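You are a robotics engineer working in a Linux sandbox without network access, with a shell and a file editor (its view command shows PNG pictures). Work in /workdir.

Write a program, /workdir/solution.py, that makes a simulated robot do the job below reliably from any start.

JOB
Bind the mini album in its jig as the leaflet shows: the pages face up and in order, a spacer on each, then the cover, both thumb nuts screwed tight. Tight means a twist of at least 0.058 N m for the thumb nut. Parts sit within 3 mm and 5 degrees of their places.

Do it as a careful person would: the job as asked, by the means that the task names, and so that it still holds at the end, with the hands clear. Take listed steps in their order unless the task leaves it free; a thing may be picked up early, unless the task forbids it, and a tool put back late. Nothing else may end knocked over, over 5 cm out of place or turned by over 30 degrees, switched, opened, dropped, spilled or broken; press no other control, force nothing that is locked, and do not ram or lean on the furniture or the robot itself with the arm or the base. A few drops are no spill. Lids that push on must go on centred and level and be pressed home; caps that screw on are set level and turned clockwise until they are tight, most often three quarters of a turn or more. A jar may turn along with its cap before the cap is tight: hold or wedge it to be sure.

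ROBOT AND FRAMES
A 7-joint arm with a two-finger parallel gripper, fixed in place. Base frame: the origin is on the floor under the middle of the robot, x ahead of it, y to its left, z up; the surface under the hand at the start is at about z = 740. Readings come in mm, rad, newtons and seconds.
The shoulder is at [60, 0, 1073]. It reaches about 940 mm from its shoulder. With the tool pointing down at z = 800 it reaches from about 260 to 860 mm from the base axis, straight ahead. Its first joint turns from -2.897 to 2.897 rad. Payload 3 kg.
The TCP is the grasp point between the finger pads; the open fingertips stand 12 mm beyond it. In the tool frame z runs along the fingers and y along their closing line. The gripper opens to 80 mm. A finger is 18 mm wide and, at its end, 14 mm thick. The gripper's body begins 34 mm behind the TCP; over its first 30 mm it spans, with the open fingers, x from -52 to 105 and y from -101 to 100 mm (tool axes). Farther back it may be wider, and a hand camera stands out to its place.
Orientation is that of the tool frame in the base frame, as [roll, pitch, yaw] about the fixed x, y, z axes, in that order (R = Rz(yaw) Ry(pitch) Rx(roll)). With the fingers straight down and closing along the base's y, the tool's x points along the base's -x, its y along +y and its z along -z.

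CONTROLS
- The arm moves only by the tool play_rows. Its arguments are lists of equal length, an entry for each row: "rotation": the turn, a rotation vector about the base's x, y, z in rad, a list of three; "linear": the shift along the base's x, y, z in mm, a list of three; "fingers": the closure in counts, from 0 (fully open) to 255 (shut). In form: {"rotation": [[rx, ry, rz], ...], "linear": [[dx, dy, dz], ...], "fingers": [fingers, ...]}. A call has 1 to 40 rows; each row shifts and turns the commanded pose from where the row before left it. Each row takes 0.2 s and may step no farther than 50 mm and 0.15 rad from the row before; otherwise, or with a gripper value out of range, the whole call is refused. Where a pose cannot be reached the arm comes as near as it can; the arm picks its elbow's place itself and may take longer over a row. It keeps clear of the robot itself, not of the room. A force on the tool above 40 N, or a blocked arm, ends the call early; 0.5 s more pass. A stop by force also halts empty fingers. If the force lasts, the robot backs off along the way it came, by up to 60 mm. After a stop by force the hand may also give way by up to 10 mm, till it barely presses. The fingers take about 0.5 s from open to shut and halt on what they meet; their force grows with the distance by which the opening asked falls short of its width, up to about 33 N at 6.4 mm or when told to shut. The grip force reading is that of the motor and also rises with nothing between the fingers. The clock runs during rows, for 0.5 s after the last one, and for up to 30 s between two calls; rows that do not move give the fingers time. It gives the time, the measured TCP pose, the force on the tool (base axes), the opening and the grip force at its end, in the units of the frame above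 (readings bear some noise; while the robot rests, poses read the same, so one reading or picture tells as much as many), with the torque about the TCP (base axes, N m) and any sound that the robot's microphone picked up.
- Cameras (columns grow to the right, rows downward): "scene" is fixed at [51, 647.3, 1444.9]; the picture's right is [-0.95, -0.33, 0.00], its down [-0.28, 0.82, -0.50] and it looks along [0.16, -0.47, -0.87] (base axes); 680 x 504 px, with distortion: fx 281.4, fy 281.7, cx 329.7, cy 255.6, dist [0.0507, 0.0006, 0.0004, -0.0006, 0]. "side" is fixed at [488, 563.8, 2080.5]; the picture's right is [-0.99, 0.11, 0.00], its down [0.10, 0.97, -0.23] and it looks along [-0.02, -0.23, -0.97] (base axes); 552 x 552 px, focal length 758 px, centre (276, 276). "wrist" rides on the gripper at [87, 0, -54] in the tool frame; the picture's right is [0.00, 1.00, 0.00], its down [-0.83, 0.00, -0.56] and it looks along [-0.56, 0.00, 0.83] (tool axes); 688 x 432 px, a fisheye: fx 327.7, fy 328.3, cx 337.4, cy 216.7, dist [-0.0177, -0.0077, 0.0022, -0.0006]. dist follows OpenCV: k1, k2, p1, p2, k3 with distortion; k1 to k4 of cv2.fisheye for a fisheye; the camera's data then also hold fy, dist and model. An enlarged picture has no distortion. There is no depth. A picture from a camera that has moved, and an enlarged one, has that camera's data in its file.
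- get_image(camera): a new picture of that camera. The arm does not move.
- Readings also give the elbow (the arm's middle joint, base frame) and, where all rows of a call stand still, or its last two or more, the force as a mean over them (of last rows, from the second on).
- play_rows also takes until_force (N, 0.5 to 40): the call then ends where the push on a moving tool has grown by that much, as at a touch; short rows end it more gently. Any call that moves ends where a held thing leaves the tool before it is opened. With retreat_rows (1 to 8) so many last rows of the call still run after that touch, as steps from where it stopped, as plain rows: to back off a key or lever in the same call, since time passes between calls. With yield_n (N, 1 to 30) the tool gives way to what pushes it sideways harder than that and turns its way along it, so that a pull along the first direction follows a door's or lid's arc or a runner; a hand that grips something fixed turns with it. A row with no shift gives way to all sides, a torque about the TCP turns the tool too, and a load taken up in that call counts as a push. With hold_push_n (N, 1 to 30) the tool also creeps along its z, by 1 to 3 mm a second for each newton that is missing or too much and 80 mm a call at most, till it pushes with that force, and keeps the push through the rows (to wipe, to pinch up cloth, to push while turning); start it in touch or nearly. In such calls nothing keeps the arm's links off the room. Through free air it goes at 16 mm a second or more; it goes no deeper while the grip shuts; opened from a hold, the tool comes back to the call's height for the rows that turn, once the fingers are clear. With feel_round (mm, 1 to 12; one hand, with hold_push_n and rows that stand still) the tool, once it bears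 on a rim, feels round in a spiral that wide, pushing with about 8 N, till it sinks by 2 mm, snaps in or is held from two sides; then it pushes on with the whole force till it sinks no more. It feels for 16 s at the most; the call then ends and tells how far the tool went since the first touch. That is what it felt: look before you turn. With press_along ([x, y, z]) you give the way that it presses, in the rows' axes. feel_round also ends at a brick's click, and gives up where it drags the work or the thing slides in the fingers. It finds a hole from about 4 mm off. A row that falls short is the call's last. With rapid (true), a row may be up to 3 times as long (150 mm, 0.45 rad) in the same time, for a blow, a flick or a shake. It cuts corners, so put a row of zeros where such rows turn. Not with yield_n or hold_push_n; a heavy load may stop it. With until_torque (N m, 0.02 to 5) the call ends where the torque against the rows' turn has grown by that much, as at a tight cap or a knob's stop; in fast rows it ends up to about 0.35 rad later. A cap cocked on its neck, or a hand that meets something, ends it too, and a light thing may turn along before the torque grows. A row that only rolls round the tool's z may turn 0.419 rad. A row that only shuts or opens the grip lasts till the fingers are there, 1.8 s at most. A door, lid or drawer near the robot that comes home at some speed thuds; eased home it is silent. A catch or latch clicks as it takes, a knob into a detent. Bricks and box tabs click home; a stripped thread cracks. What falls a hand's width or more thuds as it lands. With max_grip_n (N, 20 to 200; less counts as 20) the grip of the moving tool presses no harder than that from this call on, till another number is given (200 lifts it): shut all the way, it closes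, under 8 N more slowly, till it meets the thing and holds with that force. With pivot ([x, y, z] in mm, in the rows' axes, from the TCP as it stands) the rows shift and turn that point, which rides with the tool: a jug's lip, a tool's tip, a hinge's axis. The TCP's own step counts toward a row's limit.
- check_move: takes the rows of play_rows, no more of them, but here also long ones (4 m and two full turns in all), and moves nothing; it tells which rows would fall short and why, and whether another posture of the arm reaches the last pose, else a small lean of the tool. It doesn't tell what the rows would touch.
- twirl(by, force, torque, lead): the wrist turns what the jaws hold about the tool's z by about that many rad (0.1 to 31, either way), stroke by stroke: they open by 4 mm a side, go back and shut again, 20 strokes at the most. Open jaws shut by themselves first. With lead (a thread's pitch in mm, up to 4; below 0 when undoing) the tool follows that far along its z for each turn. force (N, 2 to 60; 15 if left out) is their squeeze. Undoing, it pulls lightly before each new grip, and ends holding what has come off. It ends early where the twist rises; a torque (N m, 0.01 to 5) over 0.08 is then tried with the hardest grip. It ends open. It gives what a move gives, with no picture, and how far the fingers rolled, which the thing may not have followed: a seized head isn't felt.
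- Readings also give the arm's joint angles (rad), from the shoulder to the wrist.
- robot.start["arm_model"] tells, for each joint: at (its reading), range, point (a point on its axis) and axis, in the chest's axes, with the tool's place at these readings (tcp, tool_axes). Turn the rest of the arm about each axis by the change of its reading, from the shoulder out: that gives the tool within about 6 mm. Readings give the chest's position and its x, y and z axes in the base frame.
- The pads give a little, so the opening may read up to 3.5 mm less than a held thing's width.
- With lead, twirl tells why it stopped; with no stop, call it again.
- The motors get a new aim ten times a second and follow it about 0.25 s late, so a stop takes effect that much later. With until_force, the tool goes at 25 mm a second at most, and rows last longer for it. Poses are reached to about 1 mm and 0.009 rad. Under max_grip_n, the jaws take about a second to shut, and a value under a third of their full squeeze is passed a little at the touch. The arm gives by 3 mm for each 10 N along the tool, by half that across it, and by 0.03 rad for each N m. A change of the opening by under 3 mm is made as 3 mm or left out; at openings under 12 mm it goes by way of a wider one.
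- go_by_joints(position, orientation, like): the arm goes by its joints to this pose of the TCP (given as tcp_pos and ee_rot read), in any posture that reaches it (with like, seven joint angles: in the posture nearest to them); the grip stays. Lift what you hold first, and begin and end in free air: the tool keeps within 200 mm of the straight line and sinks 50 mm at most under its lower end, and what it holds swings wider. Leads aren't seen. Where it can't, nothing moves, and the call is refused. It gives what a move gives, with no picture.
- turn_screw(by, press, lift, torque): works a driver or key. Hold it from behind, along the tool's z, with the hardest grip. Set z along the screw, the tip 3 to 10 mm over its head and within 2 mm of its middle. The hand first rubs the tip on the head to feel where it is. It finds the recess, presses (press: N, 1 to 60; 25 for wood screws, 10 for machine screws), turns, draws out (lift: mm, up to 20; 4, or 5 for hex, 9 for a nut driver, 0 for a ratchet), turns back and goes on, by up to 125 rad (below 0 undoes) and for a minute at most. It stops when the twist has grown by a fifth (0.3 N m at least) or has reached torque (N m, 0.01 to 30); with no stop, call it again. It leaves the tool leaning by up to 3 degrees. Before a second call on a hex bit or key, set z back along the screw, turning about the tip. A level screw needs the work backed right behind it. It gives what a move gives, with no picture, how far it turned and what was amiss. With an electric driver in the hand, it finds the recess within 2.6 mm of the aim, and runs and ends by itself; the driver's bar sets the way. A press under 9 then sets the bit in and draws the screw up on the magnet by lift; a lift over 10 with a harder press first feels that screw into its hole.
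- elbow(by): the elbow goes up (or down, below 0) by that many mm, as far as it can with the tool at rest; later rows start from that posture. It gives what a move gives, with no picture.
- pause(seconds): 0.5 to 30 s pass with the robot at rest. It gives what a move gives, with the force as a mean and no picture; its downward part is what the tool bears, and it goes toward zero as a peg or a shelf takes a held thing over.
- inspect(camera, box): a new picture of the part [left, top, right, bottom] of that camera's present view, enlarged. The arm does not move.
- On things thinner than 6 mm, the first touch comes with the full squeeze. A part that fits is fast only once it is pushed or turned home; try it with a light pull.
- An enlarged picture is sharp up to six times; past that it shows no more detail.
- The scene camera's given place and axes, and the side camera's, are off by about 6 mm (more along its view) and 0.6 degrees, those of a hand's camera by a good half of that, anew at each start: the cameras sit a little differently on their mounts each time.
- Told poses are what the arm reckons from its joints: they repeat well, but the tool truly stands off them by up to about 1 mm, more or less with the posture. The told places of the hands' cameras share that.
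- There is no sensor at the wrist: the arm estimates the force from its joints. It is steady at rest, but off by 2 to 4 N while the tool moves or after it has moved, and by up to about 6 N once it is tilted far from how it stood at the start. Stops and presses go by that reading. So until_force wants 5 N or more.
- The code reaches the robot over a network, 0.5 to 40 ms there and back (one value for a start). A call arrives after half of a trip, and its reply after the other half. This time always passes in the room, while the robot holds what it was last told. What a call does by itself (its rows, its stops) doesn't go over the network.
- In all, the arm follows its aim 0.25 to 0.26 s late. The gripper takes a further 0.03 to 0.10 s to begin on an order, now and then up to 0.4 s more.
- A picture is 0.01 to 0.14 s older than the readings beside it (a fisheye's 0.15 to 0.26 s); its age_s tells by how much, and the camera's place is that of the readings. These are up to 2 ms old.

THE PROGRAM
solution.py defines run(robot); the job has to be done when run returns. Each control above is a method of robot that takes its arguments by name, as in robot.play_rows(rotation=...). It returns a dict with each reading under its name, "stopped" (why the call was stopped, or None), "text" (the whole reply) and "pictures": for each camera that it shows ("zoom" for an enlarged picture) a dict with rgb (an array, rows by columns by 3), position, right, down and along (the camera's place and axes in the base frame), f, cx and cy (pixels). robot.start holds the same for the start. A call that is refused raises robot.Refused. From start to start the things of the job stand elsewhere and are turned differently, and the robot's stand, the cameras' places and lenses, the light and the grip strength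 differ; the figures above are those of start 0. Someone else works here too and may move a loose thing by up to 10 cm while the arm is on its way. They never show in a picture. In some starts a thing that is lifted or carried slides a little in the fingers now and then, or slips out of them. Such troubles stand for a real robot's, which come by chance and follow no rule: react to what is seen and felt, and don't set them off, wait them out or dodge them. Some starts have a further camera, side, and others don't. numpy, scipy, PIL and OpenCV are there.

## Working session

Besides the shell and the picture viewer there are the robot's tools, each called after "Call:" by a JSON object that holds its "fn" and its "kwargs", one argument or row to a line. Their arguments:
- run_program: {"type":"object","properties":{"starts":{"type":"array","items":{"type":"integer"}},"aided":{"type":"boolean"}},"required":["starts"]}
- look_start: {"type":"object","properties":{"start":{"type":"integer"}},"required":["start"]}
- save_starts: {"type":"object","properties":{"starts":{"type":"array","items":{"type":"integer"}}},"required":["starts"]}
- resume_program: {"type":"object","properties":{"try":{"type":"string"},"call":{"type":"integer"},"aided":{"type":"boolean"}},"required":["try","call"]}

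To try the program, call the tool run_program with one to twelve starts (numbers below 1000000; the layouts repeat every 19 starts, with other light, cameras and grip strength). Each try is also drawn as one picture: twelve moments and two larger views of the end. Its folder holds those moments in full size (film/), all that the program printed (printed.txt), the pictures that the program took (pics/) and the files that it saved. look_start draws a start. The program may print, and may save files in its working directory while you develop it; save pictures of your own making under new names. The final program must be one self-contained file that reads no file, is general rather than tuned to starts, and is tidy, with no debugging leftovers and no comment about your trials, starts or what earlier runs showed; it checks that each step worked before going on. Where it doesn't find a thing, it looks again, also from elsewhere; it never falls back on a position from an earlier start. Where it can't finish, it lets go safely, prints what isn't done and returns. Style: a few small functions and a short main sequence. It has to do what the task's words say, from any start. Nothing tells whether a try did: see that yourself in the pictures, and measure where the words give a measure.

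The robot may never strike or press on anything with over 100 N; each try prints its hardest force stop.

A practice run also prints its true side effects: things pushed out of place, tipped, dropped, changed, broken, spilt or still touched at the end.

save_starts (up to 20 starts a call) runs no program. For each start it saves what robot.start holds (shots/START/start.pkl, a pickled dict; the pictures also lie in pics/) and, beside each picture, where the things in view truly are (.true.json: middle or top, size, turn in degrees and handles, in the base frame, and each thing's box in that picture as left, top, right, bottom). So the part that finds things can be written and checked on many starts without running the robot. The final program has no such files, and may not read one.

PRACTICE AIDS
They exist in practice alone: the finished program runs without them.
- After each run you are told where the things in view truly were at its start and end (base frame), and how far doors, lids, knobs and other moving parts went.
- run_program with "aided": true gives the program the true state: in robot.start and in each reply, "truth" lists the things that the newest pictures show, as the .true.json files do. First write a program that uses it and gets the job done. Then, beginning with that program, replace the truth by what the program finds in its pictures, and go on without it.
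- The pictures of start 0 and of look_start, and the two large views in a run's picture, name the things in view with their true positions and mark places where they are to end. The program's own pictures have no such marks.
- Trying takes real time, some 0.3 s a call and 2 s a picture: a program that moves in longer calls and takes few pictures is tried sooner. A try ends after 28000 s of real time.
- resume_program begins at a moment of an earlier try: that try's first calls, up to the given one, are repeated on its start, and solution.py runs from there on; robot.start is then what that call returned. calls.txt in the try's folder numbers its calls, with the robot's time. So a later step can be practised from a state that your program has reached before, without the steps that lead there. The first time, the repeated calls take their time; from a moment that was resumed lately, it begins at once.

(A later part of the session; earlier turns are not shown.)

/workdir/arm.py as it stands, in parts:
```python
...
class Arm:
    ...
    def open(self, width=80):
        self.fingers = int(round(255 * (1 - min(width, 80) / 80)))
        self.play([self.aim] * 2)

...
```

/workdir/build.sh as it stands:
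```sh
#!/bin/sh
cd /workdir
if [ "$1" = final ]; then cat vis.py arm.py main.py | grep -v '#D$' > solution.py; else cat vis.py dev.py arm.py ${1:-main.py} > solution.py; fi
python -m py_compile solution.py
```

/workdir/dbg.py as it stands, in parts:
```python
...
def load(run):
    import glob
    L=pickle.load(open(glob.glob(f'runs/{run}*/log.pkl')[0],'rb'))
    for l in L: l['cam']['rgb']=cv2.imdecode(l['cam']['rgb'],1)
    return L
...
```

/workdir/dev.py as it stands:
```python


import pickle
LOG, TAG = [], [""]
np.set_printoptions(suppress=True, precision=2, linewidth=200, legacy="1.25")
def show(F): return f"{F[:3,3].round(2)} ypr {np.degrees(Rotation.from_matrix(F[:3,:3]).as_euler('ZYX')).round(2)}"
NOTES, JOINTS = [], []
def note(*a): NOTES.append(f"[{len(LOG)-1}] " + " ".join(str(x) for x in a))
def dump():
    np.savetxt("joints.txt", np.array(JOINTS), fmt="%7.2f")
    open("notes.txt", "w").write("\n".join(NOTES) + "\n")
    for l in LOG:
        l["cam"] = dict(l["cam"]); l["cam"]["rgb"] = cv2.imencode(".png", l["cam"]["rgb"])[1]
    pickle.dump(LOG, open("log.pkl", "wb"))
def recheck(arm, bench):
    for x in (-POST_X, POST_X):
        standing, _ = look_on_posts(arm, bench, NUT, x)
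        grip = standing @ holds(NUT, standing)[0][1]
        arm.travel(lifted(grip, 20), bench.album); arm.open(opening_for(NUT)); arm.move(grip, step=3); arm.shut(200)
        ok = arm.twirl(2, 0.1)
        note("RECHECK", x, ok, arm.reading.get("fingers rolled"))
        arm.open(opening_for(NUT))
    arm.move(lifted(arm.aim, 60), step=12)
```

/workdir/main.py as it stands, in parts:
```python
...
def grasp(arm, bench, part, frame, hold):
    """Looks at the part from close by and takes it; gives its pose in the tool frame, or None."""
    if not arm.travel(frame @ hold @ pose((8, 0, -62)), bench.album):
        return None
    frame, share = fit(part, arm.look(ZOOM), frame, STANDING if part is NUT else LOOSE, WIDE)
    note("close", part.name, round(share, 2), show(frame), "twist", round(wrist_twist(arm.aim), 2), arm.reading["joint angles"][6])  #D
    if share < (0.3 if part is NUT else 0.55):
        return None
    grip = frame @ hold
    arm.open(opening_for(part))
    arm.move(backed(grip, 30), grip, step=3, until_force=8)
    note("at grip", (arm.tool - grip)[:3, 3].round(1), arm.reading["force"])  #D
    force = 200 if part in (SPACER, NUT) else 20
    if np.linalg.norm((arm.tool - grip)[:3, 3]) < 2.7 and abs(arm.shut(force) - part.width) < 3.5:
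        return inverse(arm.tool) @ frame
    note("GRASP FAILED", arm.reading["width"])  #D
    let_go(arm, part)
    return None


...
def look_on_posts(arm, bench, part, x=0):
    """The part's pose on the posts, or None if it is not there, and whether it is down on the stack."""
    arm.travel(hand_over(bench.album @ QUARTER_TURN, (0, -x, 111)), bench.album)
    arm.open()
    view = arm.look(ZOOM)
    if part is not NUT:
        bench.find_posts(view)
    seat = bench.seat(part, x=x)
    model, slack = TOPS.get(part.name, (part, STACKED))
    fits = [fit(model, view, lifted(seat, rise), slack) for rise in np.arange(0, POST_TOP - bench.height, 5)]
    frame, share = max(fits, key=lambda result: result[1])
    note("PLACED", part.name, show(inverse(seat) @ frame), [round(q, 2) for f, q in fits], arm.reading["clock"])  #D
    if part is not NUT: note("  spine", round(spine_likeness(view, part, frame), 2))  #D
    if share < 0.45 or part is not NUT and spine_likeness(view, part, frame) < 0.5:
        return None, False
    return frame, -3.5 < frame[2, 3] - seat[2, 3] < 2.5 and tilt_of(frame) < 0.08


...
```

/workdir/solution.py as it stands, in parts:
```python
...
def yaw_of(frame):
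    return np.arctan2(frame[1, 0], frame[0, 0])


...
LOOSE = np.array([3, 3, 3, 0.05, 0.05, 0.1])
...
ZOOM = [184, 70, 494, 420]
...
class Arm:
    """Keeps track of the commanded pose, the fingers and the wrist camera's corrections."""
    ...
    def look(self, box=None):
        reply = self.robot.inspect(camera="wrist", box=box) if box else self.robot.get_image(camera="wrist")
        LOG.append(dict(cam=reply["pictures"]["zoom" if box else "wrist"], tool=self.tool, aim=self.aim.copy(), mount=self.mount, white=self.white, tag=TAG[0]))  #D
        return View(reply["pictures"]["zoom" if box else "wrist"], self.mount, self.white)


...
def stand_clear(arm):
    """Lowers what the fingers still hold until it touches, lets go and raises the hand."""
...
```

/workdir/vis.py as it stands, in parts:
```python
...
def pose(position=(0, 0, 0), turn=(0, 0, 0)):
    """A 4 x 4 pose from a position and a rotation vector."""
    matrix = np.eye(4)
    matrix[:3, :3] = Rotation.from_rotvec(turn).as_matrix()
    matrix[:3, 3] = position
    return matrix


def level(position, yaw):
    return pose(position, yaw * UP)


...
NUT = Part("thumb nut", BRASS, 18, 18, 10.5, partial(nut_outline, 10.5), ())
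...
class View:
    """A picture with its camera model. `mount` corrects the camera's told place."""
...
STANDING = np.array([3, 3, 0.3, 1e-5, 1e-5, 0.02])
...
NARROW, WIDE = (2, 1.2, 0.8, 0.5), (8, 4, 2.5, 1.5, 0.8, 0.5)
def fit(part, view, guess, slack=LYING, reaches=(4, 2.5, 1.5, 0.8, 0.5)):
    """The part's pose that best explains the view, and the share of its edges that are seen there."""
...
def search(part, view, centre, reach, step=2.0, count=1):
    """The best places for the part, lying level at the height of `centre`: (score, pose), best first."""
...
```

View /workdir/v/a.png

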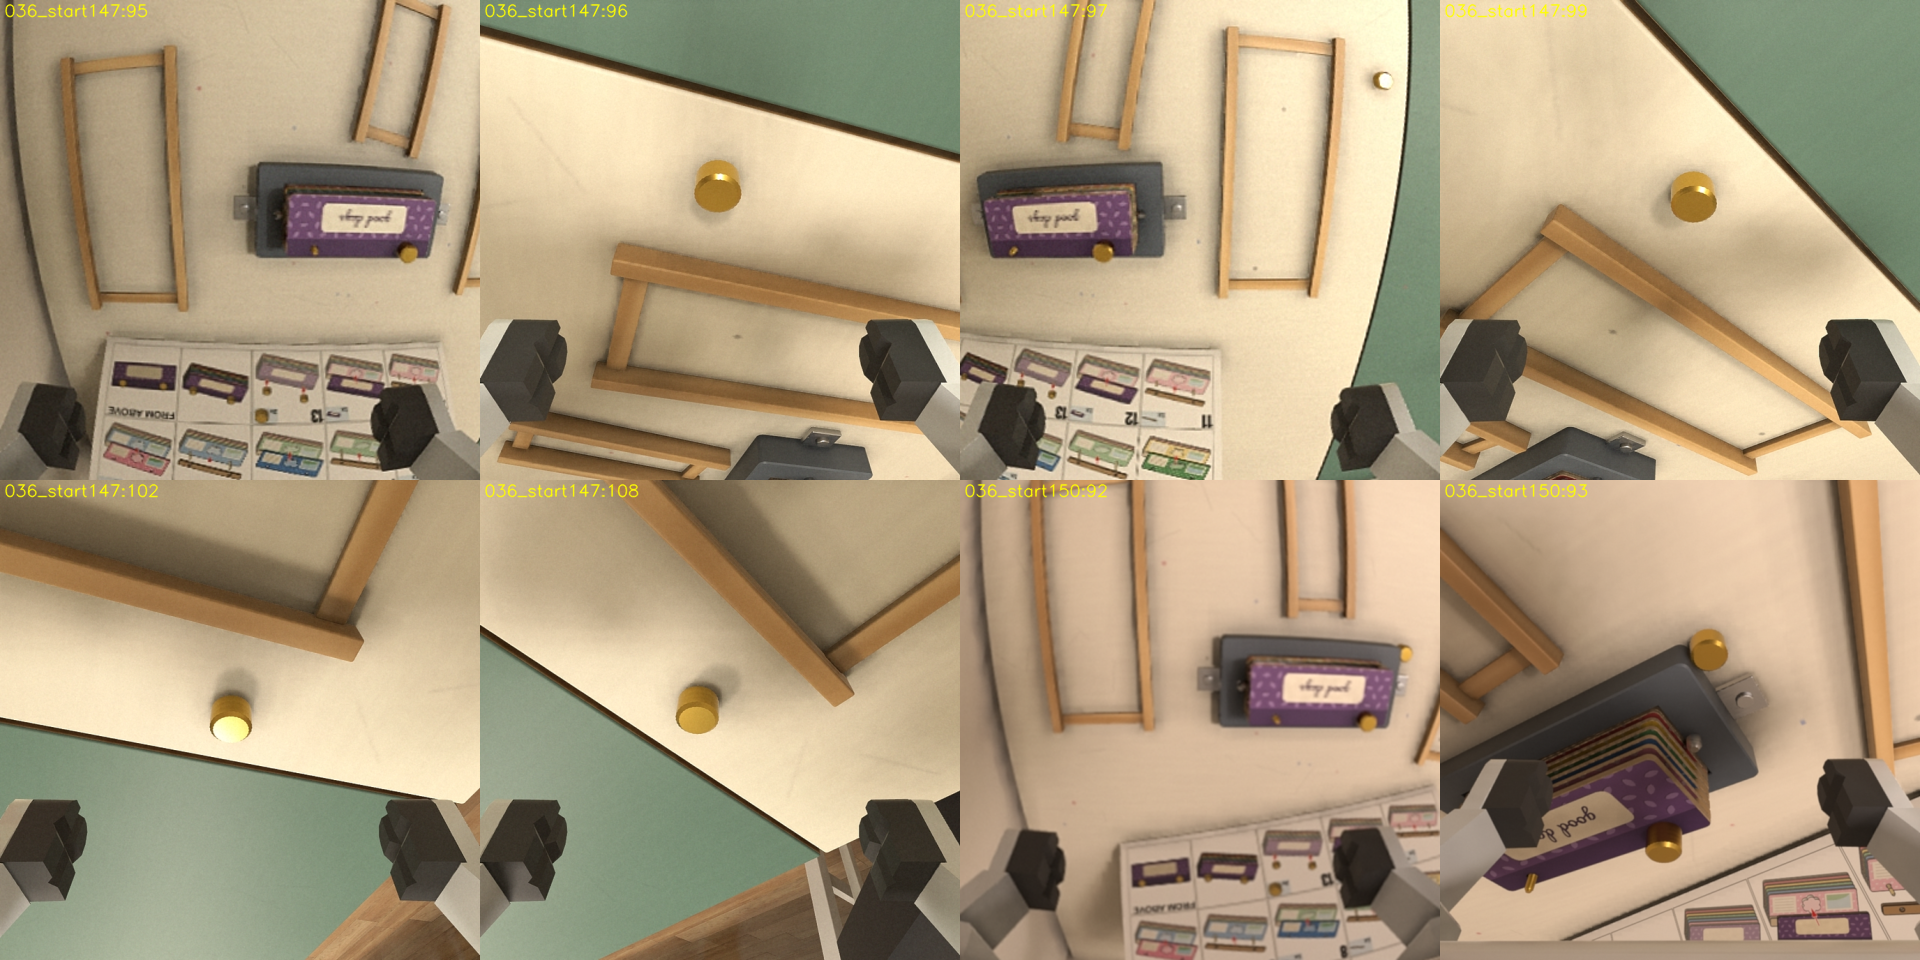

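```bash
cd /workdir; cat dbg.py | head -30; cat > t43.py <<'EOF'
from dbg import *
import glob,re
for f in sorted(glob.glob('runs/0[23][4-7]_*/notes.txt')):
    r=f.split('/')[1]; L=None
    for l in open(f):
        m=re.match(r'\[(\d+)\] close thumb nut (\S+) \[(.*?)\]',l)
        if m and float(m[2])<0.45:
            L=L or load(r); e=L[int(m[1])]
            view=View(e['cam'],e['mount'],e['white'])
            p=np.array(m[3].split(),float); aim=e['aim']@pose((-8,0,62))
            g=level([*aim[:2,3],p[2]],0)
            sc,spot=search(NUT,view,g[:3,3],30,1)[0]
            fr,sh=fit(NUT,view,spot,STANDING,WIDE)
            print(r,m[1],m[2],'guess',g[:3,3].round(0),'->',round(sc,2),round(sh,2),fr[:3,3].round(1))
EOF
python t43.py
```

```text
from vis import *
import vis; vis.note=print
import pickle
np.set_printoptions(suppress=True,precision=2,linewidth=200)
def show(F): return f"{F[:3,3].round(2)} ypr {np.degrees(Rotation.from_matrix(F[:3,:3]).as_euler('ZYX')).round(2)}"
def overlay(part,view,F,reach=0.5,scale=1,im=None):
    if im is None: im=cv2.resize(view.camera['rgb'],None,fx=scale,fy=scale,interpolation=cv2.INTER_CUBIC)
    P=np.vstack(part.outline(carry(inverse(F),view.frame[:3,3])))[:,:3]
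    for u in view.project(carry(F,P)): cv2.circle(im,tuple(int(x) for x in np.round(((u+.5)*scale-.5)*16)),12,(255,255,255),-1,cv2.LINE_AA,4)
    for u in match_edges(part,view,F,reach)[1]: cv2.circle(im,tuple(int(x) for x in np.round(((u+.5)*scale-.5)*16)),12,(0,255,0),-1,cv2.LINE_AA,4)
    return im
def save(n,im): cv2.imwrite(n,np.ascontiguousarray(im[:,:,::-1]))
def load(run):
    import glob
    L=pickle.load(open(glob.glob(f'runs/{run}*/log.pkl')[0],'rb'))
    for l in L: l['cam']['rgb']=cv2.imdecode(l['cam']['rgb'],1)
    return L
def view_of(l): return View(l['cam'],l['mount'],l['white'])
024_start79 98 0.35 guess [231. 586. 750.] -> 0.25 0.35 [229.5 586.6 750.5]
024_start86 99 0.0 guess [680. 110. 751.] -> 0.0 0.0 [650.5  80.5 750.6]
025_start95 99 0.0 guess [436. 552. 751.] -> 0.0 0.0 [406.5 521.6 750.5]
035_start136 88 0.37 guess [231. 585. 750.] -> 0.3 0.37 [230.6 586.  750.5]
036_start147 96 0.12 guess [257. 371. 750.] -> 0.85 0.92 [245.4 379.4 750.3]
036_start147 99 0.08 guess [254. 371. 750.] -> 0.84 0.94 [245.6 379.2 750.3]
036_start147 102 0.12 guess [257. 371. 750.] -> 0.65 0.12 [257.8 371.5 750.4]
036_start147 105 0.04 guess [256. 371. 750.] -> 0.8 0.98 [245.4 379.4 750.4]
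036_start147 112 0.08 guess [254. 372. 750.] -> 0.84 0.96 [244.1 378.7 750.4]
036_start150 93 0.0 guess [462. 433. 769.] -> 0.87 0.23 [448.5 441.4 769.5]
```

```bash
cd /workdir; python - <<'EOF'
s=open('main.py').read()
a='''    frame, share = fit(part, arm.look(ZOOM), frame, STANDING if part is NUT else LOOSE, WIDE)
'''
b='''    view = arm.look(ZOOM)
    frame, share = fit(part, view, frame, STANDING if part is NUT else LOOSE, WIDE)
    if part is NUT and share < 0.3:
        spot = search(NUT, view, frame[:3, 3], 30, 1)[0][1]
        frame, share = fit(NUT, view, level(spot[:3, 3], yaw_of(frame)), STANDING, WIDE)
'''
assert s.count(a)==1
open('main.py','w').write(s.replace(a,b))
EOF
./build.sh final; awk 'length>120' solution.py; grep -n "note(\|#D\|TAG\|LOG\|seen\b.*=\|dump\|open(\"" solution.py; sed -n '/^# ---- Moving/,/^def survey/p' solution.py | sed -n '1,25p;68,165p'; tail -42 solution.py
```

```text
848:        seen = in_hand(arm, NUT, held)
# ---- Moving ----

SHOULDER = (60, 0, 1073)
CROSSING = 835
FINGERTIP = 12
ZOOM = [184, 70, 494, 420]
HALF_TURN = pose(turn=np.pi * UP)
QUARTER_TURN = pose(turn=np.pi / 2 * UP)


class Unfinished(Exception):
    """The job cannot be taken further."""


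class Slipped(Unfinished):
    def __str__(self):
        return "a part slipped out of the fingers"


def hand_over(frame, offset=(0, 0, 0)):
    """The tool pose with the fingers pointing at the face of `frame` and closing along its y."""
    return frame @ pose(offset, (0, np.pi, 0))


def backed(tool, by):
        poses[-1][:3, 3] = start[:3, 3] + part * shift
    return poses


class Arm:
    """Keeps track of the commanded pose, the fingers and the wrist camera's corrections."""

    def __init__(self, robot):
        self.robot, self.reading = robot, robot.start
        self.aim, self.fingers, self.mount, self.white = self.tool, 0, np.eye(4), None

    @property
    def tool(self):
        return pose(self.reading["tcp_pos"], Rotation.from_euler("xyz", self.reading["ee_rot"]).as_rotvec())

    def play(self, poses, **options):
        """One row for each pose; False if the call ended early. What is rounded off a row goes into the next."""
        for first in range(0, len(poses), 40):
            shifts, turns = [], []
            for target in poses[first:first + 40]:
                shifts.append(np.round(target[:3, 3] - self.aim[:3, 3], 1))
                turns.append(np.round(Rotation.from_matrix(target[:3, :3] @ self.aim[:3, :3].T).as_rotvec(), 3))
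                position = self.aim[:3, 3] + shifts[-1]
                self.aim = pose(turn=turns[-1]) @ self.aim
                self.aim[:3, 3] = position
            self.reading = self.robot.play_rows(rotation=np.array(turns).tolist(), linear=np.array(shifts).tolist(),
                                                fingers=[self.fingers] * len(turns), **options)
            if self.reading["stopped"] or "out of reach" in self.reading["text"]:
                self.aim = self.tool
                if "left the tool" in self.reading["text"]:
                    raise Slipped
                return False
        return True

    def move(self, *targets, step=35, rest=3, **options):
        """Goes through the targets. Coming to rest in free air, it draws its record of the aim toward the reading."""
        poses, twist = [], -self.reading["joint angles"][6] - np.pi / 4
        for start, end in zip((self.aim, *targets), targets):
            poses += path(start, end, step, twist)
        arrived = self.play(poses + [targets[-1]] * rest, **options)
        error = inverse(self.aim) @ self.tool
        if rest and np.linalg.norm(error[:3, 3]) < 1.2:
            self.aim = self.aim @ pose(0.3 * error[:3, 3], 0.3 * Rotation.from_matrix(error[:3, :3]).as_rotvec())
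        return arrived

    def rise(self, album):
        """Up to the crossing height; where the arm's reach ends on the way, slantwise toward the album."""
        top = at_crossing(self.aim)
        if self.move(top, step=12, rest=0):
            return True
        way = np.array([*(album - top)[:2, 3], 0])
        return not self.reading["stopped"] and self.move(pose(way / 4) @ top, step=12, rest=0)

    def travel(self, target, album):
        """Up over the posts, across in front of the leaflet, and down."""
        if not self.rise(album):
            return False
        ends = self.aim, at_crossing(target)
        fronts = [pose(min(0, 30 - (inverse(album) @ end)[1, 3]) * album[:3, 1]) @ end for end in ends]
        return self.move(*fronts, ends[1], target)

    def untangle(self):
        """Near its own body the arm swings its elbow aside; high in the air, this brings back its plain posture."""
        joints, (x, y, z), angles = (self.reading[name] for name in ("joint angles", "tcp_pos", "ee_rot"))
        if abs(joints[2]) > 1 and z > 1000:
            like = [np.arctan2(y, x - SHOULDER[0]), 0, 0, joints[3], 0, joints[5], -wrist_twist(self.tool) - np.pi / 4]
            with suppress(self.robot.Refused):
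                self.reading = self.robot.go_by_joints(position=[x, y, z], orientation=angles, like=like)
            self.aim = self.tool

    def open(self, width=80):
        self.fingers = int(round(255 * (1 - min(width, 80) / 80)))
        self.play([self.aim] * 2)

    def shut(self, force=20):
        self.fingers = 255
        self.play([self.aim] * 2, max_grip_n=force)
        return self.reading["width"]

    def twirl(self, by, torque):
        """Screws what stands between the jaws; True if the twist rose to the torque."""
        self.reading = self.robot.twirl(by=by, lead=PITCH, torque=torque)
        self.aim, self.fingers = self.tool, int(255 * (1 - self.reading["width"] / 80))
        if "hold nothing" in self.reading["text"]:
            raise Slipped
        return "rose to the torque" in self.reading["text"]

    def look(self, box=None):
        reply = self.robot.inspect(camera="wrist", box=box) if box else self.robot.get_image(camera="wrist")
        return View(reply["pictures"]["zoom" if box else "wrist"], self.mount, self.white)


# ---- The job ----

ORDER = [HEART, SPACER, STAR, SPACER, LEAF, SPACER, BUTTERFLY, SPACER, FLOWER, SPACER, COVER]
VIEWPOINTS = [(0, 0.5), (120, 0.15), (-120, 0.15), (0, -0.2), (-120, 0.5), (120, 0.5)]
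JIG = block((-95, 95), (-46, 46), (0, 0), 5)
SIDE_WALL = block((348, 348), (-300, 400), (-20, 260), 10)
                arm.move(grip, step=3)
            turned = screw_down(arm)
        lost = arm.tool
        arm.open(opening_for(NUT))
        standing, seated = look_on_posts(arm, bench, NUT, x)
        if seated and turned is not None:
            return turned
    raise Unfinished("a thumb nut is not screwed down tight")


def even_up(arm, bench):
    """Tightening one nut eases the other, so they are tightened in turn until one no longer moves."""
    for x in 4 * (-POST_X, POST_X):
        if add_nut(arm, bench, x, bench.seat(NUT, x=x)) < 0.15:
            return
    raise Unfinished("the thumb nuts do not stay tight")


def stand_clear(arm):
    """Lowers what the fingers still hold until it touches, lets go and raises the hand."""
    with suppress(Slipped, arm.robot.Refused):
        if arm.fingers == 255:
            arm.move(lifted(arm.aim, TABLE + FINGERTIP - arm.aim[2, 3]), step=3, until_force=6)
    with suppress(Slipped, arm.robot.Refused):
        arm.open(arm.reading["width"] + 8)
        arm.move(lifted(arm.aim, 60), step=12)


def run(robot):
    arm, left = Arm(robot), [part.name for part in (*ORDER, NUT, NUT)] + ["last tightening of both nuts"]
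    try:
        bench = survey(arm)
        for part in ORDER:
            add_layer(arm, bench, part)
            left.pop(0)
        for x in (-POST_X, POST_X):
            add_nut(arm, bench, x)
            left.pop(0)
        even_up(arm, bench)
    except (Unfinished, robot.Refused) as trouble:
        stand_clear(arm)
        print(f"Stopped: {trouble}. Not done:", ", ".join(left))
```

```bash
cd /workdir; cp solution.py final_candidate.py; cat >> solution.py <<'EOF'


def run(robot):
    arm = Arm(robot)
    print(arm.reading["tcp_pos"], arm.reading["width"])
    arm.fingers = 255
    stand_clear(arm)
    print(arm.reading["tcp_pos"], arm.reading["width"])
EOF
```

```text
(no output)
```

Call:
{"fn": "resume_program", "kwargs": {
  "try": "036_start151",
  "call": 27
}}

```text
start 151: the program ran to its end; ended at 56 s after 3 calls; force stops 0; side effects: none; picture: runs/037_start151/film.png
truly, at the start (base frame, mm): heart page middle [382.0, 455.0, 755.0], turned -56.0 degrees; spacer strip middle [421.0, 144.0, 754.0], turned -41.0 degrees; star page middle [590.0, 36.0, 755.0], turned -53.0 degrees; spacer strip middle [444.0, 170.0, 754.0], turned -41.0 degrees; leaf page middle [306.0, 407.0, 755.0], turned -59.0 degrees; spacer strip middle [466.0, 195.0, 754.0], turned -41.0 degrees; butterfly page middle [729.0, 151.0, 755.0], turned -47.0 degrees; spacer strip middle [489.0, 221.0, 754.0], turned -41.0 degrees; flower page middle [458.0, 502.0, 755.0], turned -60.0 degrees; spacer strip middle [511.0, 246.0, 754.0], turned -41.0 degrees; album cover middle [660.0, 93.0, 753.0], turned -49.0 degrees; thumb nut middle [619.0, 402.0, 746.0], turned 36.0 degrees; thumb nut middle [782.0, 210.0, 746.0], turned -19.0 degrees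; page rest middle [382.0, 455.0, 746.0], turned -58.0 degrees; album back middle [559.0, 329.0, 778.0], turned -45.0 degrees; spacer rest middle [466.0, 195.0, 746.0], turned -41.0 degrees
truly, at the end (base frame, mm): heart page middle [382.0, 455.0, 755.0], turned -56.0 degrees; spacer strip middle [421.0, 144.0, 754.0], turned -41.0 degrees; star page middle [590.0, 36.0, 755.0], turned -53.0 degrees; spacer strip middle [444.0, 170.0, 754.0], turned -41.0 degrees; leaf page middle [306.0, 407.0, 755.0], turned -59.0 degrees; spacer strip middle [466.0, 195.0, 754.0], turned -41.0 degrees; butterfly page middle [729.0, 151.0, 755.0], turned -47.0 degrees; spacer strip middle [489.0, 221.0, 754.0], turned -41.0 degrees; flower page middle [458.0, 502.0, 755.0], turned -60.0 degrees; spacer strip middle [511.0, 246.0, 754.0], turned -41.0 degrees; album cover middle [660.0, 93.0, 753.0], turned -49.0 degrees; thumb nut middle [619.0, 402.0, 746.0], turned 36.0 degrees; thumb nut middle [782.0, 210.0, 746.0], turned -19.0 degrees; page rest middle [382.0, 455.0, 746.0], turned -58.0 degrees; album back middle [559.0, 329.0, 778.0], turned -45.0 degrees; spacer rest middle [466.0, 195.0, 746.0], turned -41.0 degrees
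[381.8, 455.5, 835.4] 57.1
[381.4, 455.2, 822.5] 65.0
```

```bash
cd /workdir; ./build.sh final; cmp solution.py final_candidate.py && echo same; ls runs | grep -c "start2[0-2][0-9]$"
```

```text
same
0
```

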